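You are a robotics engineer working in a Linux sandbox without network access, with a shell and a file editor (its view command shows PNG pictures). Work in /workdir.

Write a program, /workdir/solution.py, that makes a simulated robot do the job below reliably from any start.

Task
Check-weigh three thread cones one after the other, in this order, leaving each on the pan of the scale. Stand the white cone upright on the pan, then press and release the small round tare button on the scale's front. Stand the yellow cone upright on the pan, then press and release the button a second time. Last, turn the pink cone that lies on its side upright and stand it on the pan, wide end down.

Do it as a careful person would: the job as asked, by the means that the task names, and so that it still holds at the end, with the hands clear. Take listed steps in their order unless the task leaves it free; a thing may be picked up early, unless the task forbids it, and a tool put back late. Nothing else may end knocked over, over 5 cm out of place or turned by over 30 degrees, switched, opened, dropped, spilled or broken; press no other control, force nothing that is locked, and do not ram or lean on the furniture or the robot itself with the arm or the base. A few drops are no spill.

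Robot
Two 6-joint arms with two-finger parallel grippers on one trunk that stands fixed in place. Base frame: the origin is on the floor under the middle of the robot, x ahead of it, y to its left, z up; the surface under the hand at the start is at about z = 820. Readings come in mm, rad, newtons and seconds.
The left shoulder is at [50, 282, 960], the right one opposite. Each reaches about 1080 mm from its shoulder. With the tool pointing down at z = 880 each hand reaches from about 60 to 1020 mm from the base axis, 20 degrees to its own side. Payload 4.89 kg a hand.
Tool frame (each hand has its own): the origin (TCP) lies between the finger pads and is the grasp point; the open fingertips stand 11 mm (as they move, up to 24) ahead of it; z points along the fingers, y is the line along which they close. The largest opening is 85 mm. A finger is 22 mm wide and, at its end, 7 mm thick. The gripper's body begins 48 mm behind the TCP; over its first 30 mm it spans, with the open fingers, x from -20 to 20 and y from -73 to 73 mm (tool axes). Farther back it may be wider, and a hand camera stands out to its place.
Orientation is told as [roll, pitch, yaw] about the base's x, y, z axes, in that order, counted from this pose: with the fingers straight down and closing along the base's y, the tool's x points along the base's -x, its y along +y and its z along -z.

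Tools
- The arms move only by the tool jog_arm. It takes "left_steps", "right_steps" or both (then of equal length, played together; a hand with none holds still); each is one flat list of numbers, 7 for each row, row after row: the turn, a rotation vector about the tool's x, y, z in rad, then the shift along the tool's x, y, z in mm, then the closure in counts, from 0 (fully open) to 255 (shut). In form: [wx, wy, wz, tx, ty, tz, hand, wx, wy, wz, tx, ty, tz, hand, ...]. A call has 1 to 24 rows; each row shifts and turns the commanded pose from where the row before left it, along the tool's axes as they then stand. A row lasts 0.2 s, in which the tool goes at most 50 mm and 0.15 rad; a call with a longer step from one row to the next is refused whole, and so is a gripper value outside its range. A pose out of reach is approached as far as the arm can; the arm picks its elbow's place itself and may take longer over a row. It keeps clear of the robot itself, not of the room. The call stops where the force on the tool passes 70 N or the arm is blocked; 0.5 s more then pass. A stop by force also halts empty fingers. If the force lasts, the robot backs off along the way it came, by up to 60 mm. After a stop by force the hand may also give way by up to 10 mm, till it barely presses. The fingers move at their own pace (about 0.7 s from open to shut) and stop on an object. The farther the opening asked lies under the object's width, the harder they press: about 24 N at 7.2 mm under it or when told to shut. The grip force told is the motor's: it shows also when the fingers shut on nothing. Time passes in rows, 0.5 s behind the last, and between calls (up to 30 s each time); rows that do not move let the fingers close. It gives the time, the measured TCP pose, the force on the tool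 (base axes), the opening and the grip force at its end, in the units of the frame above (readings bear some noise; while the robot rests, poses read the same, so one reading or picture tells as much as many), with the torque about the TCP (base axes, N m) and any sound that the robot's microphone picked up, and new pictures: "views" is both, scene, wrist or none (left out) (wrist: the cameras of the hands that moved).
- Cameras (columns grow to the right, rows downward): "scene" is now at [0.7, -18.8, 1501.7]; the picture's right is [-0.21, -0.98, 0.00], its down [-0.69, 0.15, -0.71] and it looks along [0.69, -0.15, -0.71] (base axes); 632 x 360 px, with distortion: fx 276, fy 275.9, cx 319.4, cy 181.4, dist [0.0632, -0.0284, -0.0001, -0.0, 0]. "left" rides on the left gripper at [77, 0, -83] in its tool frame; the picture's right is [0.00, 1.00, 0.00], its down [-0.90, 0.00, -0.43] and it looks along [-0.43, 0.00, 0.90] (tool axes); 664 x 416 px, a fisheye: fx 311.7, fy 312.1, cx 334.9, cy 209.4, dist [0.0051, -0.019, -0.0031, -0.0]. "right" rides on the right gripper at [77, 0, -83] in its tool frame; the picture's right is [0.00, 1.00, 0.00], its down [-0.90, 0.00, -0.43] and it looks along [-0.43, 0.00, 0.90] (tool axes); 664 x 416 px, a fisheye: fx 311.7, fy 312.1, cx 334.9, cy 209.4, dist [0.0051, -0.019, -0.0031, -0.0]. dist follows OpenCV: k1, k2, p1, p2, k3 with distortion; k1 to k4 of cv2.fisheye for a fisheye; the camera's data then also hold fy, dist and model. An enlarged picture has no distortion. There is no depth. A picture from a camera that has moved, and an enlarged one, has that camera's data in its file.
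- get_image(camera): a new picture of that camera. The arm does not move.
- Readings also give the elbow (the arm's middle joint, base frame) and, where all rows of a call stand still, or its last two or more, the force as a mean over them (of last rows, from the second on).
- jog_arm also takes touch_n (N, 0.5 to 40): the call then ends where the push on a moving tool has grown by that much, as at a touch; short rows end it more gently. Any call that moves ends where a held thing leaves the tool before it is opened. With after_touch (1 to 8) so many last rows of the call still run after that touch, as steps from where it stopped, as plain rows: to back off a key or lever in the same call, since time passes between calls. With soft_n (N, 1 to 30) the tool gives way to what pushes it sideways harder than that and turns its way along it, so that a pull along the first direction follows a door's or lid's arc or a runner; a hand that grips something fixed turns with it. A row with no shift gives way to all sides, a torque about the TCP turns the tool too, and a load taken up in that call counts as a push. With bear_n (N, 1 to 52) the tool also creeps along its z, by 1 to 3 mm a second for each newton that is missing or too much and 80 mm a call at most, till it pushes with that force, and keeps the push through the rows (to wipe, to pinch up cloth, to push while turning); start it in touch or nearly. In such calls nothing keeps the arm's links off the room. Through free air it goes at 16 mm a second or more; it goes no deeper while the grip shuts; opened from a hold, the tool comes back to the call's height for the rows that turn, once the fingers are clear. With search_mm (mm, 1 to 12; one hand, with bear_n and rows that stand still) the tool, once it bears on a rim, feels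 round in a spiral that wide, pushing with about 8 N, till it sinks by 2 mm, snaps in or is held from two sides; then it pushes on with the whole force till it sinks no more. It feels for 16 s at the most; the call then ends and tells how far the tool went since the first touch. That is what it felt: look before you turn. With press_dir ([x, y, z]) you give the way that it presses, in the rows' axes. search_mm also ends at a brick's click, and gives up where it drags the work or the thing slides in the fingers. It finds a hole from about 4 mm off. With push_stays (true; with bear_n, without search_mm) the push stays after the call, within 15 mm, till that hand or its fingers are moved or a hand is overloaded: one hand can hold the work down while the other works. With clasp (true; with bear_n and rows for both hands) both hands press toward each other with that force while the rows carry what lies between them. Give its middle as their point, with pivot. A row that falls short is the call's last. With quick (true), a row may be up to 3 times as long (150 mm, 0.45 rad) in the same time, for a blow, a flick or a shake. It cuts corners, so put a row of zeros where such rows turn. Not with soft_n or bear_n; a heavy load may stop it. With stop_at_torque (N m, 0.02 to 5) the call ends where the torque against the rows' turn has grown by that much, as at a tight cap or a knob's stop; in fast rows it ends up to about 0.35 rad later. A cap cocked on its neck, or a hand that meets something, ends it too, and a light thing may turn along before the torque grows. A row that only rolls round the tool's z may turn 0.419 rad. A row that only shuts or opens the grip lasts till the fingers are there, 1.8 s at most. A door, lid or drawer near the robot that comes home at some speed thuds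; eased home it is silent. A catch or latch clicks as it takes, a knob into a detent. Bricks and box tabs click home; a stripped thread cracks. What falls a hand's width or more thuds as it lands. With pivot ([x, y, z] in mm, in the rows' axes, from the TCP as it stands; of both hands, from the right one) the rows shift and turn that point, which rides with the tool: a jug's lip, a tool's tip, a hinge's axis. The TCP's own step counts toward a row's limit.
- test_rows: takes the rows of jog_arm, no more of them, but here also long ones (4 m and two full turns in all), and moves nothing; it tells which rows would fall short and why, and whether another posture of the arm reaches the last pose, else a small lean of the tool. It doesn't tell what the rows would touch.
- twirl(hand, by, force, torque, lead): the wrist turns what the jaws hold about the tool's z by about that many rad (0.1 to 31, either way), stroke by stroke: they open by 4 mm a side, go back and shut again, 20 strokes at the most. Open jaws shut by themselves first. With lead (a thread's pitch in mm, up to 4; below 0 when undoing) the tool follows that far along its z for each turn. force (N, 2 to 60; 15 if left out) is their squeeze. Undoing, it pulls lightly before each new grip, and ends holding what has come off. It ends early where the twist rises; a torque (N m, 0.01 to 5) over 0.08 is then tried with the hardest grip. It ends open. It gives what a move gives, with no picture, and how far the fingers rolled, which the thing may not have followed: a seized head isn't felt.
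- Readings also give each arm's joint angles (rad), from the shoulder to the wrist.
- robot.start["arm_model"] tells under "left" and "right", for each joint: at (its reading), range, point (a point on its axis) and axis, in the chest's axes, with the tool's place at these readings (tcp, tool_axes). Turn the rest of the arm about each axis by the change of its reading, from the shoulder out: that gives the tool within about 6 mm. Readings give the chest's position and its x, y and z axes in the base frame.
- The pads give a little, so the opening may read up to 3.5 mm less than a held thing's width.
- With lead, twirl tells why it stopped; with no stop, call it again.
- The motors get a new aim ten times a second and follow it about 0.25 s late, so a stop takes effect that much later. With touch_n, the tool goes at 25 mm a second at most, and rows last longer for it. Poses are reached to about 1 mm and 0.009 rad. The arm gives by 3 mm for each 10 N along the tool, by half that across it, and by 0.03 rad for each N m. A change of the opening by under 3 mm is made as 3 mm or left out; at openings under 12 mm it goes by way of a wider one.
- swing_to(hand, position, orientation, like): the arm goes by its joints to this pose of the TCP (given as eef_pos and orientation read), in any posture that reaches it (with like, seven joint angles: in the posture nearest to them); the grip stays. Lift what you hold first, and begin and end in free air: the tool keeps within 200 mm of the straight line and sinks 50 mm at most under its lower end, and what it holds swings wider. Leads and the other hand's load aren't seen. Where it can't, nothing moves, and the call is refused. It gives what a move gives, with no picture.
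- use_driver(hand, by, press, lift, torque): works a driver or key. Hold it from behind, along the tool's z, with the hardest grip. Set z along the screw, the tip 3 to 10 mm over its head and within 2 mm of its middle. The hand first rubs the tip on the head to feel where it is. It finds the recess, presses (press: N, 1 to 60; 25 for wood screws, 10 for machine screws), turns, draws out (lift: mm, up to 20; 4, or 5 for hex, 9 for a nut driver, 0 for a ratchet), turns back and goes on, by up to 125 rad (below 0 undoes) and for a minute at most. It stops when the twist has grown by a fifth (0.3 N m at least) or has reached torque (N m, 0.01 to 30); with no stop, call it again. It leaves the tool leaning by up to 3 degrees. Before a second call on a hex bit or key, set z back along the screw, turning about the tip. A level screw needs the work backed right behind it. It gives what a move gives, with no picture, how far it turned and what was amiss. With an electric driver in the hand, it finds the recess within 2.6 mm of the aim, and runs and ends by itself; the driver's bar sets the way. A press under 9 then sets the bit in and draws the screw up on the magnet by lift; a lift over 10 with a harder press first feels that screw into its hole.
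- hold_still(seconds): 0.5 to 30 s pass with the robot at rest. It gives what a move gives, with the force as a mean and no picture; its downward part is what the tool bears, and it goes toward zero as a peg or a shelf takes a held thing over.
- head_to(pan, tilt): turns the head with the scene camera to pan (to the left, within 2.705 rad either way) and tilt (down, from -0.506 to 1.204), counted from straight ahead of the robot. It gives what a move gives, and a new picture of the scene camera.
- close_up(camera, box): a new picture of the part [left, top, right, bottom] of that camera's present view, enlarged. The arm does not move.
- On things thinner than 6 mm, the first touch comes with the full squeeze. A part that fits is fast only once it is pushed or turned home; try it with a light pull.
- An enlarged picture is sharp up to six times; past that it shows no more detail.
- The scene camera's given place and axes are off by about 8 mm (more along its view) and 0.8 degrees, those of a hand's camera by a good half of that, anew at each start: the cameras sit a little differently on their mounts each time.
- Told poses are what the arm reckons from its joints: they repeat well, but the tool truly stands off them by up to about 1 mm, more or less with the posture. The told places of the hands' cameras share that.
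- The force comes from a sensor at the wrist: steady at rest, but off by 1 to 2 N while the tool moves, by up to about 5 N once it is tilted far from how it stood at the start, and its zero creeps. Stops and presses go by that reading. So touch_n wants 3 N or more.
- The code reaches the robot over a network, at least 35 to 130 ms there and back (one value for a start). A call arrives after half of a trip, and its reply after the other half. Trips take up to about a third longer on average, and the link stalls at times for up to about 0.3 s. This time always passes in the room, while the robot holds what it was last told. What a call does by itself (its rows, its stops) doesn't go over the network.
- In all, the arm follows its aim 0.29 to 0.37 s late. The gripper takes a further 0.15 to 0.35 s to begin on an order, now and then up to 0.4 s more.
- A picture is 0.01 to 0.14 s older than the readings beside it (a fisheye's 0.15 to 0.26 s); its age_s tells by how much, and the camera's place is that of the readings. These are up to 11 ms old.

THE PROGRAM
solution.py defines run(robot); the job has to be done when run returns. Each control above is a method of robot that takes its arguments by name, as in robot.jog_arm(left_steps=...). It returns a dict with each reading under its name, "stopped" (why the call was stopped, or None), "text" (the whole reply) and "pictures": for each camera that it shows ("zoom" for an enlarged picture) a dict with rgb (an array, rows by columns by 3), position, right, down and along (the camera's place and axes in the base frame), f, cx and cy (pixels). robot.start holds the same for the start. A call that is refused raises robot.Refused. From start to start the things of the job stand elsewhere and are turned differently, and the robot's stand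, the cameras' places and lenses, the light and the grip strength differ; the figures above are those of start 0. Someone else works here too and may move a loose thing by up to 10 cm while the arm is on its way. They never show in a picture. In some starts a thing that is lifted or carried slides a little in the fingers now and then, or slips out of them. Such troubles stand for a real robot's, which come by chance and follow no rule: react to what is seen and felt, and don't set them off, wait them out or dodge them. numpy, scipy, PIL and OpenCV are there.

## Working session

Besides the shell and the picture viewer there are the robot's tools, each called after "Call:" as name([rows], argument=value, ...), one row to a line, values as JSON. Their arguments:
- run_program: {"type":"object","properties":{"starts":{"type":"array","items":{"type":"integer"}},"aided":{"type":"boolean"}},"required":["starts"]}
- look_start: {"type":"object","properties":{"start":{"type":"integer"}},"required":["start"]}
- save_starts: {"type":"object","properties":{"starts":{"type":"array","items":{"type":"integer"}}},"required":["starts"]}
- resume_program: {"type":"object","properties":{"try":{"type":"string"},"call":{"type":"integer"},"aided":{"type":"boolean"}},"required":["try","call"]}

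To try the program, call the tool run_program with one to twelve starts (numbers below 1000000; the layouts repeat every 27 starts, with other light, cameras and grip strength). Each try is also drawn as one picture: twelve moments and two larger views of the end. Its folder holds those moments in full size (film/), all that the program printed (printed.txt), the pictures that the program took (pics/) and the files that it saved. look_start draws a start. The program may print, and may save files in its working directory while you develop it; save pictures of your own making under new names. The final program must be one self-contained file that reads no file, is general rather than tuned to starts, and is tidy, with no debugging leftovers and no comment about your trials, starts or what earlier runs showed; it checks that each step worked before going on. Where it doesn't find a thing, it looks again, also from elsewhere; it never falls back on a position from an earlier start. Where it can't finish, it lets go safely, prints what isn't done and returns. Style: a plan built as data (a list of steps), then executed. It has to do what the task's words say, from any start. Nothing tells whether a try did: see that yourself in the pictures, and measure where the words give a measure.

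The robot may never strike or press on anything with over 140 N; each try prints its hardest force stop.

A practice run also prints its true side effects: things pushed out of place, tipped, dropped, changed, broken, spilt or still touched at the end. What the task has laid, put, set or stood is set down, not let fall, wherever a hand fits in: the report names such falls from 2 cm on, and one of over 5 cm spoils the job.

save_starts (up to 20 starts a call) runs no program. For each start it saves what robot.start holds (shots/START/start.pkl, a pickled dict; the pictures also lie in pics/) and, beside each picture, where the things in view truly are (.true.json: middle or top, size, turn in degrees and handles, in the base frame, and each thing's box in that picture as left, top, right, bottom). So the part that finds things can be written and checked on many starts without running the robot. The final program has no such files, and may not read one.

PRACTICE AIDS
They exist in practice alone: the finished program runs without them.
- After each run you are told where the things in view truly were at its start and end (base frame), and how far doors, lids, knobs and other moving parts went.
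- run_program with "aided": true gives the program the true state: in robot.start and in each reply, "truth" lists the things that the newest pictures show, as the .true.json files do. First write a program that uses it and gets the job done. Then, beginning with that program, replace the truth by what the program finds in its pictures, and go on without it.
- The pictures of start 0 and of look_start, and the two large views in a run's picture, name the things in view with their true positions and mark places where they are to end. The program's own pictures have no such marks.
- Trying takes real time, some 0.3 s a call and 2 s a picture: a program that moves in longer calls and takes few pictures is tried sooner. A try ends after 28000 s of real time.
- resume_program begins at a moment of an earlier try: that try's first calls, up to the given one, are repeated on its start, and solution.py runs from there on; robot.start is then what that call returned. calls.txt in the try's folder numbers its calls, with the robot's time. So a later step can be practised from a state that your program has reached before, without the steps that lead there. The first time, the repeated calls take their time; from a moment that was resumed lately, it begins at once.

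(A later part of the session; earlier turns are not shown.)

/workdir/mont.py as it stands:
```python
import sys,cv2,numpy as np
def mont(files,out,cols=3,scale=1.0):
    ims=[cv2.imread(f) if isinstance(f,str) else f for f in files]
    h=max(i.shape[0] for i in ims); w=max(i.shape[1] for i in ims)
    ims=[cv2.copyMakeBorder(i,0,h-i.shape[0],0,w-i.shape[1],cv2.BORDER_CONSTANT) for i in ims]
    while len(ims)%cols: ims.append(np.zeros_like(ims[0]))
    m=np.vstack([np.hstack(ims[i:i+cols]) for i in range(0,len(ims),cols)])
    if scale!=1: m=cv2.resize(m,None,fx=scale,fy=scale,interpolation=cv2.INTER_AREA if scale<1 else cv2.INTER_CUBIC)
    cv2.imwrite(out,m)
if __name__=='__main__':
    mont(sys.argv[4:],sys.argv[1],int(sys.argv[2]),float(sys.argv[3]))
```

Call:
run_program(starts=[0,1,2,5], aided=true)

```text
start 0: the program ran to its end; ended at 138 s after 75 calls; force stops 0; side effects: none; picture: runs/005_start0/film.png
truly, at the start (base frame, mm): thread cone middle [419.0, 137.0, 874.0], turned 43.0 degrees; shop scale pan top [860.0, 120.0, 925.0], turned -90.0 degrees; shop scale tare button middle [696.0, 60.0, 884.0], slid to -0.0 (shut 0.0, open 2.0); thread cone middle [383.0, -3.0, 874.0], turned 41.0 degrees; thread cone middle [387.0, -219.0, 840.0], turned 180.0 degrees; spent cardboard core middle [560.0, 250.0, 874.0], turned 180.0 degrees; nail brush middle [570.0, 140.0, 837.0], turned -90.0 degrees; rubber stamp middle [560.0, -170.0, 859.0], turned -90.0 degrees; shop scale middle [840.0, 120.0, 1030.0], turned -90.0 degrees; index card middle [555.0, -15.0, 821.0], turned -90.0 degrees; fresh shade label middle [645.0, -15.0, 822.0], turned -90.0 degrees; label backing card middle [645.0, -15.0, 821.0], turned 180.0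 degrees; thread cone middle [560.0, -370.0, 874.0], turned 180.0 degrees
truly, at the end (base frame, mm): thread cone middle [815.0, 35.0, 979.0], turned 44.0 degrees; shop scale pan top [860.0, 120.0, 925.0], turned -90.0 degrees; shop scale tare button middle [696.0, 60.0, 884.0], slid to -0.0 (shut 0.0, open 2.0); thread cone middle [815.0, 120.0, 979.0], turned 46.0 degrees; thread cone middle [816.0, 205.0, 979.0], turned 174.0 degrees; spent cardboard core middle [560.0, 250.0, 874.0], turned 180.0 degrees; thread cone middle [584.0, -510.0, 877.0], turned -68.0 degrees; thread cone middle [585.0, -561.0, 877.0], turned 6.0 degrees; thread cone middle [584.0, -460.0, 877.0], turned -142.0 degrees; lid middle [697.0, -559.0, 1000.0], turned to 112.0 degrees (shut 0.0, open 130.0); thread cone middle [560.0, -370.0, 874.0], turned 180.0 degrees; Tajuleem box of teal thread middle [610.0, -560.0, 877.0], turned -179.0 degrees; thread cone middle [635.0, -510.0, 877.0], turned -105.0 degrees; thread cone middle [636.0, -560.0, 877.0], turned -31.0 degrees; thread cone middle [635.0, -459.0, 877.0], turned -179.0 degrees
truly, parts that move: shop scale tare button slides from 0 (shut) to 2 (open) mm: -0 at the start, -0 to 1.5 on the way, -0 at the end; lid turns from 0 (shut) to 130 (open) degrees: 112 at the start, -0 to 112 on the way, 112 at the end; supplies drawer slides from 0 (shut) to 320 (open) mm: 0 at the start, 0 to 0 on the way, 0 at the end; sample drawer slides from 0 (shut) to 320 (open) mm: 0 at the start, 0 to 0 on the way, 0 at the end
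 [-0.003 -0.009  0.001] F [-0.1, 0.2, 0.2] w 85.2 0.0 q [0.911, 0.55, 0.0, 1.203, 1.745, 1.576, -1.094] None
EV pink moved [0. 0. 0.]
left t 110.8 at [ 366.  -264.5  915.7] err [-0.3 -1.1  0.4] [-0.001  0.005 -0.004] F [-0.1, -0.9, 0.2] w 75.2 0.1 q [1.141, 1.114, 0.0, 0.469, 1.026, 2.124, -0.709] None
EV pink moved2 [0. 0. 0.]
left t 112.9 at [ 386.7 -218.8  845.4] err [-0.2  0.5  0.4] [ 0.002 -0.002  0.002] F [0.2, -1.5, 0.2] w 75.2 0.0 q [1.098, 1.009, 0.0, 0.862, 1.337, 2.154, -0.745] None
left jaw 255 43.6 23.8 [-0.3, -1.3, 0.5]
left t 116.7 at [ 386.9 -219.4  984.9] err [ 0.  -0.1 -0.1] [ 0.001 -0.002  0.002] F [0.2, -1.3, -1.1] w 43.6 23.7 q [1.098, 0.939, 0.0, 0.634, 1.038, 2.154, -0.745] None
EV lift tcp [ 386.9 -219.4  984.9] cone [387.0, -220.0, 980.0] tilt 94 in tool [-4.  0.  3.] w 43.6  None
left t 121.2 at [ 449.5   51.2 1059.3] err [-0.5  1.2 -0.7] [-0.002 -0.002  0.001] F [1.8, 0.6, -3.0] w 43.6 23.4 q [0.632, -0.035, 0.0, 2.276, 3.077, 1.848, 0.246] None
EV turn tcp [ 449.5   51.2 1059.3] cone [455.0, 50.0, 1061.0] tilt 1 in tool [-5.  0.  3.] w 43.6  None
left t 125.0 at [ 810.1  207.  1017.9] err [-0.1  0.7 -1.1] [-0.002 -0.002  0.002] F [2.0, 0.6, -3.1] w 43.6 23.7 q [0.052, 0.494, 0.0, 1.724, 3.077, 1.408, -0.134] None
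EV carry tcp [ 810.1  207.  1017.9] cone [816.0, 206.0, 1020.0] tilt 0 in tool [-5.  1.  3.] w 43.6  None
left t 126.0 at [ 809.9  205.8 1003.4] err [-0.3 -0.5  0.4] [-0.002 -0.002  0.002] F [1.7, 0.5, -2.6] w 43.6 23.7 q [0.054, 0.515, 0.0, 1.735, 3.112, 1.41, -0.133] None
left t 130.6 at [810.7 206.2 977.3] err [ 0.5 -0.1  8.3] [ 0.003  0.    -0.003] F [2.3, 0.7, -0.8] w 43.6 23.7 q [0.056, 0.559, 0.0, 1.751, 3.171, 1.417, -0.136] stopped in row 20 (left hand): the force on the tool changed by as much as was asked; the commanded pose now lies on the row's line, as far along as the tool got
EV touch tcp [810.7 206.2 977.3] cone [816.0, 205.0, 979.0] tilt 0 in tool [-5.  0.  3.] w 43.6 stopped in row 20 (left hand): the force on the tool changed None
left jaw 40 72.0 0.0 [1.9, 0.8, -1.4]
left t 133.3 at [ 743.8  224.1 1036.5] err [ 0.2 -0.  -0.4] [ 0.005  0.001 -0.003] F [2.2, 0.9, -2.1] w 72.0 0.1 q [0.028, 0.33, 0.0, 1.918, 3.11, 1.396, -0.155] None
EV after tcp [ 743.8  224.1 1036.5] cone [816.0, 205.0, 979.0] tilt 0 in tool [-4. -0. 94.] w 72.0  None
left t 137.7 at [ 401.1  420.6 1150.2] err [1.1 0.6 0.2] [-0.003 -0.005  0.   ] F [0.1, -0.6, 0.3] w 72.0 0.0 q [-0.407, -0.422, 0.0, 1.878, 1.449, 1.571, -0.407] None

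start 1: the program ran to its end; ended at 101 s after 54 calls; force stops 0; side effects: none; picture: runs/005_start1/film.png
truly, at the start (base frame, mm): thread cone middle [360.0, 136.0, 874.0], turned 122.0 degrees; shop scale pan top [810.0, 120.0, 925.0], turned -90.0 degrees; shop scale tare button middle [646.0, 60.0, 884.0], slid to -0.0 (shut 0.0, open 2.0); thread cone middle [368.0, -6.0, 874.0], turned 52.0 degrees; thread cone middle [337.0, -219.0, 840.0], turned 180.0 degrees; spent cardboard core middle [510.0, 250.0, 874.0], turned 180.0 degrees; nail brush middle [520.0, 140.0, 837.0], turned -90.0 degrees; rubber stamp middle [510.0, -170.0, 859.0], turned -90.0 degrees; thread cone middle [510.0, -370.0, 874.0], turned 180.0 degrees; thread cone middle [670.0, -270.0, 874.0], turned 70.0 degrees; thread cone middle [590.0, -360.0, 874.0], turned -130.0 degrees; thread cone middle [670.0, -350.0, 874.0], turned -80.0 degrees; ink pad middle [660.0, -140.0, 828.0], turned -90.0 degrees; thread cone middle [740.0, -255.0, 874.0], turned 170.0 degrees; shop scale middle [790.0, 120.0, 1030.0], turned -90.0 degrees; index card middle [505.0, -15.0, 821.0], turned -90.0 degrees
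truly, at the end (base frame, mm): thread cone middle [765.0, 36.0, 979.0], turned 119.0 degrees; shop scale pan top [810.0, 120.0, 925.0], turned -90.0 degrees; shop scale tare button middle [646.0, 60.0, 884.0], slid to -0.0 (shut 0.0, open 2.0); thread cone middle [765.0, 119.0, 979.0], turned 52.0 degrees; thread cone middle [337.0, -219.0, 840.0], turned 180.0 degrees; spent cardboard core middle [510.0, 250.0, 874.0], turned 180.0 degrees; lid middle [647.0, -559.0, 1000.0], turned to 112.0 degrees (shut 0.0, open 130.0); thread cone middle [534.0, -510.0, 877.0], turned -68.0 degrees; thread cone middle [535.0, -561.0, 877.0], turned 6.0 degrees; thread cone middle [534.0, -460.0, 877.0], turned -142.0 degrees; thread cone middle [510.0, -370.0, 874.0], turned 180.0 degrees; Tajuleem box of teal thread middle [560.0, -560.0, 877.0], turned -179.0 degrees; thread cone middle [585.0, -510.0, 877.0], turned -105.0 degrees; thread cone middle [586.0, -560.0, 877.0], turned -31.0 degrees; thread cone middle [585.0, -459.0, 877.0], turned -179.0 degrees; nail brush middle [520.0, 140.0, 837.0], turned -90.0 degrees
truly, parts that move: shop scale tare button slides from 0 (shut) to 2 (open) mm: -0 at the start, -0 to 1.7 on the way, -0 at the end; lid turns from 0 (shut) to 130 (open) degrees: 112 at the start, -0 to 112 on the way, 112 at the end; supplies drawer slides from 0 (shut) to 320 (open) mm: 0 at the start, 0 to 0 on the way, 0 at the end; lid turns from 0 (shut) to 130 (open) degrees: -0 at the start, -0 to -0 on the way, -0 at the end; lid turns from 0 (shut) to 130 (open) degrees: 112 at the start, 112 to 112 on the way, 112 at the end; sample drawer slides from 0 (shut) to 320 (open) mm: 0 at the start, 0 to 0 on the way, 0 at the end
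 None
left t 68.6 at [ 525.4  118.9 1049.8] err [-0.6 -1.1 -0.2] [-0.005  0.004 -0.   ] F [0.2, -0.5, -0.6] w 85.2 0.0 q [0.328, 0.129, 0.0, 1.672, 1.806, 1.567, 0.328] None
left t 72.8 at [ 337.9 -219.3 1008.8] err [ 0.9 -0.3 -1.2] [-0.007 -0.009  0.005] F [0.6, 0.5, 0.5] w 85.2 0.1 q [0.969, 0.499, 0.0, 1.281, 1.77, 1.574, -1.033] None
EV pink moved [0. 0. 0.]
left t 74.9 at [ 319.2 -257.5  928.8] err [ 2.9  5.9 13.5] [-0.001  0.112  0.001] F [1.8, -0.2, 1.6] w 75.2 0.1 q [1.171, 0.949, 0.0, 0.726, 1.199, 2.04, -0.719] None
EV pink moved2 [0. 0. 0.]
left t 76.1 at [ 320.  -254.8  910.4] err [-16.9 -35.5  65.4] [-0.002  0.075  0.001] F [1.7, 1.0, 1.4] w 75.2 0.1 q [1.175, 0.976, 0.0, 0.73, 1.194, 2.061, -0.7] None
left jaw 255 0.0 27.6 [2.3, 0.1, 1.4]
left t 79.1 at [ 337.9 -218.8  984.4] err [ 1.   0.5 -0.6] [0.003 0.    0.002] F [2.6, 0.6, 0.9] w 0.0 27.4 q [1.15, 0.89, 0.0, 0.721, 1.047, 2.124, -0.691] None
EV lift tcp [ 337.9 -218.8  984.4] cone [337.0, -219.0, 840.0] tilt 94 in tool [-101.   -1.  103.] w 0.0  None
left t 83.7 at [ 450.8   49.2 1062.4] err [ 0.8 -0.8  2.4] [-0.006 -0.007 -0.005] F [2.0, 0.9, -0.4] w 0.0 27.3 q [0.632, -0.037, 0.0, 2.264, 3.06, 1.847, 0.243] None
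EV turn tcp [ 450.8   49.2 1062.4] cone [765.0, 36.0, 979.0] tilt 0 in tool [-135.   71.  287.] w 0.0  None
left t 87.4 at [ 759.6  207.1 1020.5] err [-0.6  0.8  1.5] [ 0.003 -0.002 -0.002] F [1.5, 0.9, -0.5] w 0.0 27.3 q [0.059, 0.396, 0.0, 1.873, 3.129, 1.419, -0.133] None
EV carry tcp [ 759.6  207.1 1020.5] cone [765.0, 119.0, 979.0] tilt 0 in tool [ 14. -84.  48.] w 0.0  None
left t 88.5 at [ 760.1  206.2 1003.8] err [-0.1 -0.1  0.8] [-0.001  0.009  0.003] F [2.1, 1.3, 0.2] w 0.0 27.3 q [0.059, 0.428, 0.0, 1.888, 3.187, 1.414, -0.126] None
left t 94.0 at [760.3 206.4 969.3] err [0.1 0.1 0.3] [ 0.003 -0.004 -0.001] F [2.5, 1.6, 0.5] w 0.0 26.8 q [0.061, 0.483, 0.0, 1.906, 3.25, 1.421, -0.131] None
EV touch tcp [760.3 206.4 969.3] cone [765.0, 119.0, 979.0] tilt 0 in tool [-25. -83.  14.] w 0.0  None
left jaw 40 72.0 0.0 [2.5, 1.4, 0.4]
left t 97.2 at [ 693.7  224.7 1035.9] err [ 0.1  0.6 -1. ] [ 0.002  0.001 -0.001] F [1.8, 1.1, -0.5] w 72.0 0.1 q [0.031, 0.234, 0.0, 2.056, 3.15, 1.396, -0.15] None
EV after tcp [ 693.7  224.7 1035.9] cone [765.0, 119.0, 979.0] tilt 0 in tool [-18. -84. 110.] w 72.0  None
left t 100.8 at [ 399.6  420.9 1149.9] err [-0.4  0.9 -0.1] [-0.004  0.003 -0.007] F [-0.2, -0.5, 0.3] w 72.0 0.0 q [-0.412, -0.431, 0.0, 1.885, 1.454, 1.567, -0.417] None

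start 2: the program ran to its end; ended at 106 s after 54 calls; force stops 0; side effects: none; picture: runs/005_start2/film.png
truly, at the start (base frame, mm): thread cone middle [405.0, 189.0, 874.0], turned -6.0 degrees; shop scale pan top [860.0, 170.0, 925.0], turned -90.0 degrees; shop scale tare button middle [696.0, 110.0, 884.0], slid to -0.0 (shut 0.0, open 2.0); thread cone middle [400.0, 30.0, 874.0], turned 180.0 degrees; thread cone middle [387.0, -169.0, 840.0], turned 180.0 degrees; rubber stamp middle [560.0, -120.0, 859.0], turned -90.0 degrees; index card middle [555.0, 35.0, 821.0], turned -90.0 degrees; thread cone middle [560.0, -320.0, 874.0], turned -180.0 degrees; spent cardboard core middle [560.0, 300.0, 874.0], turned 180.0 degrees; thread cone middle [640.0, -310.0, 874.0], turned -130.0 degrees; ink pad middle [710.0, -90.0, 828.0], turned -90.0 degrees; fresh shade label middle [645.0, 35.0, 822.0], turned -90.0 degrees; label backing card middle [645.0, 35.0, 821.0], turned -180.0 degrees; thread cone middle [720.0, -220.0, 874.0], turned 70.0 degrees; nail brush middle [570.0, 190.0, 837.0], turned -90.0 degrees; thread cone middle [720.0, -300.0, 874.0], turned -80.0 degrees
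truly, at the end (base frame, mm): thread cone middle [815.0, 84.0, 979.0], turned -6.0 degrees; shop scale pan top [860.0, 170.0, 925.0], turned -90.0 degrees; shop scale tare button middle [696.0, 110.0, 884.0], slid to -0.0 (shut 0.0, open 2.0); thread cone middle [815.0, 170.0, 979.0], turned -180.0 degrees; thread cone middle [814.0, 255.0, 979.0], turned 174.0 degrees; spent cardboard core middle [560.0, 300.0, 874.0], turned 180.0 degrees; thread cone middle [586.0, -510.0, 877.0], turned 6.0 degrees; thread cone middle [585.0, -460.0, 877.0], turned -68.0 degrees; lid middle [697.0, -508.0, 1000.0], turned to 112.0 degrees (shut 0.0, open 130.0); thread cone middle [584.0, -410.0, 877.0], turned -142.0 degrees; nail brush middle [570.0, 190.0, 837.0], turned -90.0 degrees; Tajuleem box of teal thread middle [610.0, -510.0, 877.0], turned -179.0 degrees; thread cone middle [637.0, -510.0, 877.0], turned -31.0 degrees; thread cone middle [560.0, -320.0, 874.0], turned -180.0 degrees; thread cone middle [636.0, -459.0, 877.0], turned -105.0 degrees; thread cone middle [635.0, -409.0, 877.0], turned -179.0 degrees
truly, parts that move: shop scale tare button slides from 0 (shut) to 2 (open) mm: -0 at the start, -0 to 1.6 on the way, -0 at the end; lid turns from 0 (shut) to 130 (open) degrees: 112 at the start, -0 to 112 on the way, 112 at the end; supplies drawer slides from 0 (shut) to 320 (open) mm: 0 at the start, 0 to 0 on the way, 0 at the end; sample drawer slides from 0 (shut) to 320 (open) mm: 0 at the start, 0 to 0 on the way, 0 at the end
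r [ 0.9 -0.6  0.1] [-0.005  0.     0.   ] F [-0.3, 0.7, -0.1] w 85.1 0.1 q [0.862, 0.44, 0.0, 1.367, 1.801, 1.569, -1.145] None
EV pink moved [0. 0. 0.]
left t 78.9 at [ 366.2 -212.4  915.7] err [-0.1  1.   0.4] [-0.     0.     0.002] F [-1.1, 2.6, 0.5] w 75.2 0.0 q [1.115, 0.92, 0.0, 0.845, 1.22, 2.142, -0.726] None
EV pink moved2 [0. 0. 0.]
left t 81.1 at [ 386.8 -169.2  845.3] err [-0.1  0.1  0.3] [-0.001  0.002  0.002] F [-2.1, 1.8, 0.5] w 75.2 0.0 q [1.066, 0.883, 0.0, 1.11, 1.477, 2.166, -0.777] None
left jaw 255 43.5 29.8 [-2.0, 2.8, 0.2]
left t 85.1 at [ 387.2 -169.2  985. ] err [0.3 0.1 0. ] [-0.001  0.002 -0.001] F [-1.4, 2.5, -1.7] w 43.5 29.6 q [1.066, 0.775, 0.0, 0.935, 1.194, 2.166, -0.78] None
EV lift tcp [ 387.2 -169.2  985. ] cone [388.0, -168.0, 980.0] tilt 94 in tool [-2.  0.  5.] w 43.5  None
left t 89.7 at [ 450.2   50.3 1060.4] err [0.2 0.3 0.4] [ 0.002  0.001 -0.006] F [0.0, -0.3, 1.5] w 43.5 30.0 q [0.635, -0.031, 0.0, 2.272, 3.081, 1.857, 0.241] None
EV turn tcp [ 450.2   50.3 1060.4] cone [454.0, 49.0, 1060.0] tilt 0 in tool [-2. -0.  3.] w 43.5  None
left t 93.8 at [ 810.1  256.3 1016.9] err [-0.1  0.  -2.1] [-0.    -0.002  0.002] F [-0.2, -0.4, 0.7] w 43.5 29.3 q [-0.033, 0.469, 0.0, 1.765, 3.084, 1.346, -0.19] None
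EV carry tcp [ 810.1  256.3 1016.9] cone [814.0, 255.0, 1016.0] tilt 1 in tool [-2. -0.  4.] w 43.5  None
left t 94.8 at [ 810.1  256.2 1003. ] err [-0.1 -0.1  0. ] [-0.    -0.002  0.002] F [0.1, 0.9, 0.9] w 43.5 29.7 q [-0.033, 0.49, 0.0, 1.775, 3.117, 1.346, -0.19] None
left t 99.2 at [811.  256.1 980.1] err [ 0.8 -0.2 11.1] [-0.001  0.     0.001] F [-0.4, -0.4, 2.8] w 43.5 29.4 q [-0.031, 0.529, 0.0, 1.789, 3.168, 1.347, -0.19] stopped in row 19 (left hand): the force on the tool changed by as much as was asked; the commanded pose now lies on the row's line, as far along as the tool got
EV touch tcp [811.  256.1 980.1] cone [815.0, 255.0, 979.0] tilt 1 in tool [-2. -0.  4.] w 43.5 stopped in row 19 (left hand): the force on the tool changed None
left jaw 40 72.4 0.1 [-0.3, -0.3, 2.5]
left t 102.1 at [ 743.4  274.3 1036.6] err [-0.2  0.2 -0.3] [0.001 0.002 0.002] F [-0.4, -0.2, 2.1] w 72.4 0.0 q [-0.073, 0.302, 0.0, 1.955, 3.103, 1.316, -0.218] None
EV after tcp [ 743.4  274.3 1036.6] cone [814.0, 255.0, 979.0] tilt 0 in tool [-3. -0. 93.] w 72.4  None
left t 105.9 at [ 400.3  420.8 1151.4] err [0.3 0.8 1.4] [ 0.005  0.    -0.007] F [0.2, 0.1, 0.1] w 72.4 0.0 q [-0.403, -0.428, 0.0, 1.88, 1.454, 1.576, -0.41] None

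start 5: the program ran to its end; ended at 99 s after 54 calls; force stops 0; side effects: none; picture: runs/005_start5/film.png
truly, at the start (base frame, mm): thread cone middle [384.0, 153.0, 874.0], turned -33.0 degrees; shop scale pan top [810.0, 170.0, 925.0], turned -90.0 degrees; shop scale tare button middle [646.0, 110.0, 884.0], slid to -0.0 (shut 0.0, open 2.0); thread cone middle [350.0, 30.0, 874.0], turned 180.0 degrees; thread cone middle [337.0, -169.0, 840.0], turned 180.0 degrees; rubber stamp middle [510.0, -120.0, 859.0], turned -90.0 degrees; spent cardboard core middle [510.0, 300.0, 874.0], turned 180.0 degrees; thread cone middle [670.0, -220.0, 874.0], turned 70.0 degrees; thread cone middle [590.0, -310.0, 874.0], turned -130.0 degrees; thread cone middle [510.0, -320.0, 874.0], turned 180.0 degrees; thread cone middle [670.0, -300.0, 874.0], turned -80.0 degrees; nail brush middle [520.0, 190.0, 837.0], turned -90.0 degrees; thread cone middle [740.0, -205.0, 874.0], turned 170.0 degrees; ink pad middle [660.0, -90.0, 828.0], turned -90.0 degrees; thread cone middle [534.0, -410.0, 877.0], turned -142.0 degrees; thread cone middle [585.0, -409.0, 877.0], turned -179.0 degrees
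truly, at the end (base frame, mm): thread cone middle [766.0, 86.0, 979.0], turned -30.0 degrees; shop scale pan top [810.0, 170.0, 925.0], turned -90.0 degrees; shop scale tare button middle [646.0, 110.0, 884.0], slid to -0.0 (shut 0.0, open 2.0); thread cone middle [765.0, 170.0, 979.0], turned -178.0 degrees; thread cone middle [337.0, -169.0, 840.0], turned 180.0 degrees; spent cardboard core middle [510.0, 300.0, 874.0], turned 180.0 degrees; lid middle [647.0, -509.0, 1000.0], turned to 112.0 degrees (shut 0.0, open 130.0); thread cone middle [535.0, -511.0, 877.0], turned 6.0 degrees; thread cone middle [534.0, -460.0, 877.0], turned -68.0 degrees; thread cone middle [534.0, -410.0, 877.0], turned -142.0 degrees; Tajuleem box of teal thread middle [560.0, -510.0, 877.0], turned -179.0 degrees; thread cone middle [586.0, -510.0, 877.0], turned -31.0 degrees; nail brush middle [520.0, 190.0, 837.0], turned -90.0 degrees; thread cone middle [585.0, -460.0, 877.0], turned -105.0 degrees; thread cone middle [510.0, -320.0, 874.0], turned 180.0 degrees; thread cone middle [585.0, -409.0, 877.0], turned -179.0 degrees
truly, parts that move: shop scale tare button slides from 0 (shut) to 2 (open) mm: -0 at the start, -0 to 1.7 on the way, -0 at the end; lid turns from 0 (shut) to 130 (open) degrees: 112 at the start, -0 to 112 on the way, 112 at the end; supplies drawer slides from 0 (shut) to 320 (open) mm: 0 at the start, 0 to 0 on the way, 0 at the end; lid turns from 0 (shut) to 130 (open) degrees: -0 at the start, -0 to -0 on the way, -0 at the end; lid turns from 0 (shut) to 130 (open) degrees: 112 at the start, 112 to 112 on the way, 112 at the end; sample drawer slides from 0 (shut) to 320 (open) mm: 0 at the start, 0 to 0 on the way, 0 at the end
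t 66.8 at [ 526.1  169.2 1051.3] err [ 0.1 -0.8  1.3] [ 0.001  0.    -0.003] F [0.5, 0.0, 0.3] w 85.3 0.0 q [0.237, 0.072, 0.0, 1.733, 1.805, 1.573, 0.236] None
left t 70.9 at [ 338.1 -169.3 1008.6] err [ 1.1 -0.3 -1.4] [-0.003 -0.004  0.007] F [0.4, 0.2, 0.6] w 85.3 0.1 q [0.923, 0.387, 0.0, 1.449, 1.831, 1.571, -1.077] None
EV pink moved [0. 0. 0.]
left t 73.0 at [ 317.1 -213.1  915.7] err [0.8 0.3 0.4] [ 0.005  0.    -0.001] F [1.0, -1.1, 0.6] w 75.2 0.1 q [1.173, 0.885, 0.0, 0.906, 1.218, 2.115, -0.674] None
EV pink moved2 [0. 0. 0.]
left t 74.3 at [ 320.8 -203.7  887.7] err [-16.1 -34.4  42.7] [ 0.003 -0.002 -0.001] F [0.3, -1.5, 0.7] w 75.2 0.1 q [1.164, 0.883, 0.0, 0.984, 1.297, 2.121, -0.681] None
left jaw 255 0.0 21.5 [0.6, -1.1, 0.6]
left t 77.4 at [ 337.  -169.2  985.4] err [0.1 0.1 0.4] [-0.002  0.002  0.   ] F [0.8, -1.3, 1.0] w 0.0 22.0 q [1.124, 0.737, 0.0, 0.997, 1.183, 2.136, -0.721] None
EV lift tcp [ 337.  -169.2  985.4] cone [337.0, -169.0, 840.0] tilt 94 in tool [-101.    0.  105.] w 0.0  None
left t 81.9 at [ 449.3   50.3 1060.5] err [-0.7  0.3  0.5] [-0.     0.     0.002] F [0.8, -1.0, -0.1] w 0.0 21.5 q [0.635, -0.035, 0.0, 2.274, 3.075, 1.854, 0.25] None
EV turn tcp [ 449.3   50.3 1060.5] cone [766.0, 86.0, 979.0] tilt 0 in tool [-128.  116.  280.] w 0.0  None
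left t 85.8 at [ 759.8  256.4 1020.2] err [-0.4  0.1  1.2] [ 0.002 -0.002 -0.   ] F [1.1, -1.1, 0.1] w 0.0 22.4 q [-0.035, 0.368, 0.0, 1.911, 3.129, 1.346, -0.194] None
EV carry tcp [ 759.8  256.4 1020.2] cone [765.0, 170.0, 979.0] tilt 0 in tool [ 14. -82.  47.] w 0.0  None
left t 86.9 at [ 760.3  256.4 1002.7] err [ 0.1  0.1 -0.3] [ 0.002  0.    -0.   ] F [0.9, -1.4, 0.3] w 0.0 21.2 q [-0.035, 0.4, 0.0, 1.925, 3.175, 1.347, -0.194] None
left t 92.1 at [760.3 256.7 970.2] err [0.1 0.4 1.2] [ 0.002  0.    -0.   ] F [0.8, -1.5, 0.4] w 0.0 21.2 q [-0.035, 0.457, 0.0, 1.95, 3.257, 1.346, -0.194] None
EV touch tcp [760.3 256.7 970.2] cone [765.0, 170.0, 979.0] tilt 0 in tool [-24. -83.  15.] w 0.0  None
left jaw 40 71.5 0.1 [1.1, -1.0, -0.1]
left t 95.5 at [ 693.5  274.4 1036.2] err [-0.1  0.3 -0.7] [-0.006  0.003 -0.005] F [1.3, -1.2, 0.0] w 71.5 0.1 q [-0.084, 0.201, 0.0, 2.094, 3.14, 1.302, -0.232] None
EV after tcp [ 693.5  274.4 1036.2] cone [765.0, 170.0, 979.0] tilt 0 in tool [-18. -82. 111.] w 71.5  None
left t 99.0 at [ 398.9  418.5 1150.3] err [-1.1 -1.5  0.3] [-0.003  0.004  0.003] F [0.1, -0.3, 0.3] w 71.5 0.1 q [-0.405, -0.435, 0.0, 1.887, 1.454, 1.566, -0.401] None
```

```bash
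cd /workdir; for s in 0 1 2 5; do echo == $s; grep "^EV" runs/005_start$s/printed.txt | grep -v "moved.* \[0. 0. 0.\]" | grep -v "^EV after\|^EV release\|w 0.0  None" | sed 's/the force on the tool changed//; s/stopped in row//' | cut -c1-150 | head -$([ $s = 0 ] && echo 22 || echo 8); python3 -c "
import pickle
L=pickle.load(open('runs/005_start$s/log.pkl','rb'))
for i,(n,t,k,r) in enumerate(L):
    for l in r['text'].split('\n'):
        if 'reach' in l: print(i+1,l, r['left_eef_pos'], r['right_eef_pos'])
"; done
```

```text
== 0
EV lift tcp [ 418.5  137.1 1009.7] cone [419.0, 136.0, 874.0] tilt 0 in tool [ -0.  -1. 136.] w 20.0  4 (left hand): the held thing left the tool;  No
EV lost -> {'name': 'thread cone', 'centre': [419.0, 136.0, 874.0], 'size': [48.0, 48.0, 108.0], 'yaw': 44.0, 'tilt': 0, 'foot_top_z': [820.0, 928.0]}
EV lift tcp [ 418.5  136.3 1045.3] cone [418.0, 136.0, 1023.0] tilt 0 in tool [ 0. -0. 22.] w 40.4  None
EV carry tcp [ 815.4   34.7 1045.4] cone [815.0, 35.0, 1024.0] tilt 0 in tool [ 0.  0. 21.] w 40.4  None
EV lower tcp [ 814.8   34.9 1025. ] cone [815.0, 35.0, 1003.0] tilt 0 in tool [-0.  0. 22.] w 40.4  None
EV touch tcp [ 814.8   35.3 1000.4] cone [815.0, 35.0, 979.0] tilt 0 in tool [-0. -0. 21.] w 40.4  20 (left hand):  None
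EV press click [0.7, 0.1, 1.0] 21.42121342303824
EV lift tcp [ 382.9   -2.7 1045. ] cone [383.0, -3.0, 874.0] tilt 0 in tool [  0.  -0. 171.] w 30.0  5 (left hand): the held thing left the tool;  thu
EV lost -> {'name': 'thread cone', 'centre': [383.0, -3.0, 874.0], 'size': [48.0, 48.0, 108.0], 'yaw': 45.0, 'tilt': 0, 'foot_top_z': [820.0, 928.0]}
EV lift tcp [ 382.8   -2.4 1032. ] cone [383.0, -5.0, 874.0] tilt 0 in tool [  0.  -1. 158.] w 26.8  5 (left hand): the held thing left the tool;  Non
EV lost -> {'name': 'thread cone', 'centre': [383.0, -5.0, 874.0], 'size': [48.0, 48.0, 108.0], 'yaw': 46.0, 'tilt': 0, 'foot_top_z': [820.0, 928.0]}
EV lift tcp [ 382.8   -5.3 1045.9] cone [383.0, -5.0, 1024.0] tilt 0 in tool [-0.  0. 22.] w 40.4  None
EV carry tcp [ 815.2  121.  1043.8] cone [815.0, 121.0, 1022.0] tilt 0 in tool [ 0.  0. 22.] w 40.4  None
EV lower tcp [ 814.8  119.6 1024.5] cone [815.0, 120.0, 1003.0] tilt 0 in tool [-0.  0. 21.] w 40.4  None
EV touch tcp [ 815.   119.7 1000.9] cone [815.0, 120.0, 979.0] tilt 0 in tool [-0.  0. 22.] w 40.4  19 (left hand):  None
EV press click [-0.7, 0.4, 0.9] 21.24918761723175
EV lift tcp [ 386.9 -219.4  984.9] cone [387.0, -220.0, 980.0] tilt 94 in tool [-4.  0.  3.] w 43.6  None
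EV turn tcp [ 449.5   51.2 1059.3] cone [455.0, 50.0, 1061.0] tilt 1 in tool [-5.  0.  3.] w 43.6  None
EV carry tcp [ 810.1  207.  1017.9] cone [816.0, 206.0, 1020.0] tilt 0 in tool [-5.  1.  3.] w 43.6  None
EV touch tcp [810.7 206.2 977.3] cone [816.0, 205.0, 979.0] tilt 0 in tool [-5.  0.  3.] w 43.6  20 (left hand):  None
22 left hand out of reach, approached as far as the arm can: row 3 (row 3: joint 3 at its end (1 is at the shoulder); short by 10.0 mm and 0.0 rad) [814.3, 35.5, 1075.8] [330.7, -519.6, 1180.4]
== 1
EV lift tcp [ 359.8  135.9 1044.5] cone [360.0, 136.0, 1022.0] tilt 0 in tool [-0.  0. 22.] w 40.8  None
EV carry tcp [ 766.    36.1 1045.7] cone [766.0, 36.0, 1023.0] tilt 1 in tool [ 0. -0. 23.] w 40.8  None
EV lower tcp [ 765.1   35.3 1024.7] cone [765.0, 35.0, 1002.0] tilt 1 in tool [ 0. -0. 23.] w 40.8  None
EV touch tcp [ 765.4   35.4 1005.8] cone [766.0, 35.0, 979.0] tilt 0 in tool [-1. -1. 27.] w 40.0  16 (left hand):  None
EV press click [0.9, 1.0, 2.4] 21.733260233570906
EV lift tcp [ 367.8   -6.6 1044.7] cone [367.0, -6.0, 1023.0] tilt 0 in tool [ 1.  0. 22.] w 40.8  None
EV carry tcp [ 764.1  122.5 1045.3] cone [763.0, 123.0, 1023.0] tilt 0 in tool [ 1.  0. 22.] w 40.8  None
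EV lower tcp [ 765.   119.3 1024.8] cone [764.0, 120.0, 1003.0] tilt 0 in tool [ 1.  1. 22.] w 40.8  None
43 left hand out of reach, approached as far as the arm can: row 7 (row 7: the arm would meet the other arm; short by 15.0 mm and 0.105 rad) [319.2, -257.5, 928.8] [329.7, -519.6, 1179.6]
44 left hand out of reach, approached as far as the arm can: row 2 (row 2: the arm would meet the other arm; short by 6.0 mm and 0.017 rad) [320.0, -254.8, 910.4] [329.8, -519.6, 1179.6]
== 2
EV lift tcp [ 404.4  188.6 1045.7] cone [405.0, 189.0, 1024.0] tilt 0 in tool [-1.  0. 22.] w 40.9  None
EV carry tcp [ 816.3   85.5 1044.1] cone [817.0, 86.0, 1022.0] tilt 0 in tool [-1.  0. 22.] w 40.9  None
EV lower tcp [ 814.6   84.2 1025.5] cone [815.0, 84.0, 1003.0] tilt 0 in tool [-0. -0. 23.] w 40.9  None
EV touch tcp [ 815.1   84.  1001.2] cone [815.0, 84.0, 979.0] tilt 0 in tool [ 0.  0. 22.] w 40.9  21 (left hand):  None
EV press click [-1.3, 0.3, 3.0] 22.434365407235575
EV lift tcp [ 399.7   29.6 1044.7] cone [400.0, 30.0, 1023.0] tilt 0 in tool [-0.  0. 22.] w 40.9  None
EV carry tcp [ 815.3  169.6 1045.8] cone [816.0, 170.0, 1024.0] tilt 0 in tool [-1.  0. 22.] w 40.9  None
EV lower tcp [ 815.1  170.3 1025. ] cone [816.0, 171.0, 1003.0] tilt 0 in tool [-1.  1. 22.] w 40.9  None
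== 5
EV lift tcp [ 384.2  153.6 1044.8] cone [384.0, 154.0, 1023.0] tilt 1 in tool [ 0.  0. 22.] w 40.7  None
EV carry tcp [ 765.2   85.  1045.8] cone [765.0, 85.0, 1021.0] tilt 0 in tool [ 0. -0. 25.] w 40.5  None
EV lower tcp [ 765.3   85.2 1025.3] cone [765.0, 85.0, 1000.0] tilt 0 in tool [ 0. -0. 25.] w 40.5  None
EV touch tcp [ 765.4   85.1 1004.3] cone [765.0, 85.0, 979.0] tilt 0 in tool [ 1. -0. 25.] w 40.5  17 (left hand):  None
EV press click [-0.6, -1.0, 2.7] 22.36435490487241
EV lift tcp [ 349.9   29.5 1044.9] cone [350.0, 30.0, 1023.0] tilt 0 in tool [-0.  1. 22.] w 40.7  None
EV carry tcp [ 764.8  172.4 1046.3] cone [765.0, 173.0, 1024.0] tilt 0 in tool [-0.  0. 22.] w 40.7  None
EV lower tcp [ 764.9  169.7 1025.2] cone [765.0, 170.0, 1003.0] tilt 1 in tool [ 0.  0. 22.] w 40.7  None
44 left hand out of reach, approached as far as the arm can: row 3 (row 3: the arm would meet the other arm; short by 8.0 mm and 0.0 rad) [320.8, -203.7, 887.7] [330.5, -519.9, 1180.2]
```

```bash
cd /workdir; python3 - <<'E'
import pickle,cv2,numpy as np
from mont import mont
L=pickle.load(open('runs/005_start2/log.pkl','rb'))
ims=[]
for i,(n,t,k,r) in enumerate(L):
    for c,p in r['pictures'].items():
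        print(i,n,t,c,end='; ')
        if c=='left':
            im=cv2.cvtColor(p['rgb'],cv2.COLOR_RGB2BGR).copy(); cv2.putText(im,str(i),(5,25),0,0.8,(0,255,255),2); ims.append(im)
mont([ims[j] for j in (0,1,2,3,4,5,13,15,16,17,19,20)],'tmp/a.png',3,0.85)
E
```

```text
2 head_to survey scene; 3 close_up bench zoom; 4 close_up scale zoom; 5 jog_arm  left; 6 jog_arm  left; 9 jog_arm  left; 10 jog_arm  left; 14 jog_arm  left; 16 jog_arm  left; 17 close_up disp0 zoom; 18 jog_arm  left; 21 close_up disp1 zoom; 23 jog_arm  left; 24 jog_arm  left; 27 jog_arm  left; 28 jog_arm  left; 32 jog_arm  left; 34 jog_arm  left; 35 close_up disp0 zoom; 36 jog_arm  left; 39 close_up disp1 zoom; 41 jog_arm  left; 42 jog_arm  left; 45 jog_arm  left; 46 jog_arm  left; 47 jog_arm  scene; 47 jog_arm  left; 49 jog_arm  left; 51 jog_arm  left; 52 jog_arm  scene; 53 close_up end zoom; 
```

View /workdir/tmp/a.png

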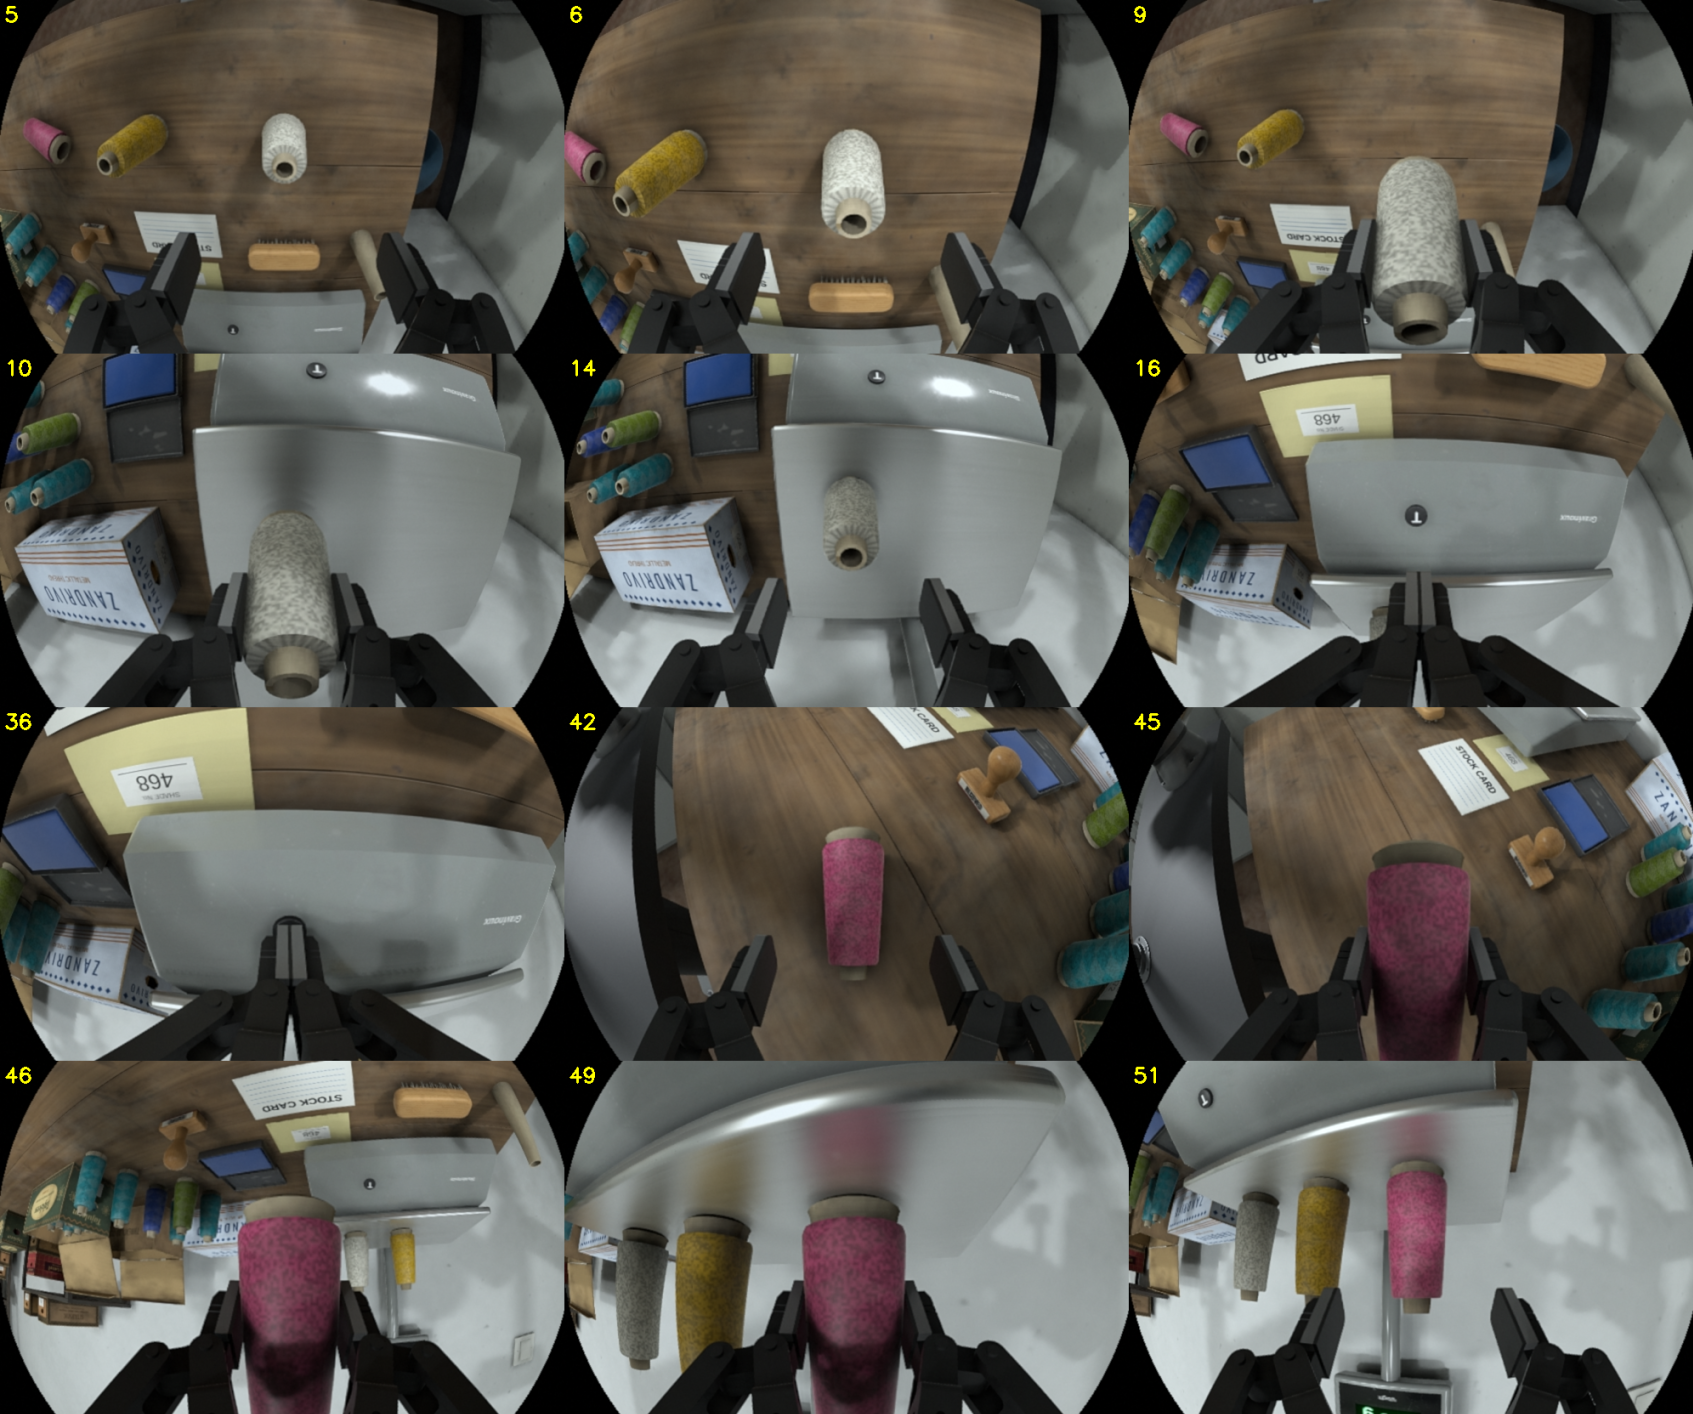

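```bash
cd /workdir; cat > camlib.py <<'E'
import numpy as np, cv2
def project(pic,P):
    P=np.asarray(P,float); q=(P-pic['position'])@np.array([pic['right'],pic['down'],pic['along']]).T
    x,y,z=q[...,0],q[...,1],q[...,2]
    k=pic.get('dist')
    if pic.get('model')=='fisheye':
        r=np.hypot(x,y)+1e-9; t=np.arctan2(r,z); s=t*(1+k[0]*t**2+k[1]*t**4+k[2]*t**6+k[3]*t**8)/r
    else:
        s=1/z
        if k is not None:
            r2=(x*x+y*y)/z**2; s=s*(1+k[0]*r2+k[1]*r2**2)
    return np.stack([pic['cx']+pic['f']*x*s,pic['cy']+pic.get('fy',pic['f'])*y*s],-1)
def ortho(pic,o,u,v,w,h,res):
    g=np.asarray(o,float)+np.arange(w)[None,:,None]*res*np.asarray(u,float)+np.arange(h)[:,None,None]*res*np.asarray(v,float)
    m=project(pic,g).astype(np.float32)
    return cv2.remap(pic['rgb'],m[...,0],m[...,1],cv2.INTER_CUBIC)
E
python3 - <<'E'
import pickle,cv2,numpy as np
from camlib import *
from mont import mont
L=pickle.load(open('runs/003_start0/log.pkl','rb'))
z=L[13][3]['pictures']['zoom']
hd=np.radians(65); w=np.array([np.cos(hd),np.sin(hd),0.07]); w/=np.linalg.norm(w); s=np.array([-np.sin(hd),np.cos(hd),0])
c=np.array([387,-219,840.])
im=ortho(z,c+w*75-s*40,-w,s,750,400,0.2)
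for i in range(0,750,50): cv2.line(im,(i,0),(i,12),(255,255,0)); cv2.putText(im,str(i//5),(i+2,24),0,0.4,(255,255,0))
for i in range(0,400,50): cv2.line(im,(0,i),(12,i),(255,255,0)); cv2.putText(im,str(i//5),(14,i+4),0,0.4,(255,255,0))
ims=[im[...,::-1]]
L=pickle.load(open('runs/005_start2/log.pkl','rb'))
for i in (17,21,35,53,4):
    ims.append(cv2.resize(L[i][3]['pictures']['zoom']['rgb'][...,::-1],None,fx=1.1,fy=1.1))
mont(ims,'tmp/a.png',3,0.8)
r=im.astype(float); m=(r[...,0]>1.5*r[...,1])&(r[...,2]>r[...,1])
cols=np.where(m.sum(0)>20)[0]; print(cols.min()/5,cols.max()/5)
for x in range(cols.min(),cols.max(),25): ys=np.where(m[:,x])[0]; print(x/5,(ys.max()-ys.min())/5,(ys.max()+ys.min())/10)
E
```

```text
30.2 121.4
30.2 4.2 32.7
35.2 45.2 40.2
40.2 47.0 41.3
45.2 46.4 41.2
50.2 46.0 41.0
55.2 45.4 41.1
60.2 44.4 41.2
65.2 43.6 41.2
70.2 43.0 41.1
75.2 42.2 41.1
80.2 41.6 41.0
85.2 40.8 40.8
90.2 40.0 41.0
95.2 39.2 41.0
100.2 38.4 41.0
105.2 37.8 40.9
110.2 36.8 40.8
115.2 35.8 40.9
120.2 30.4 39.8
```

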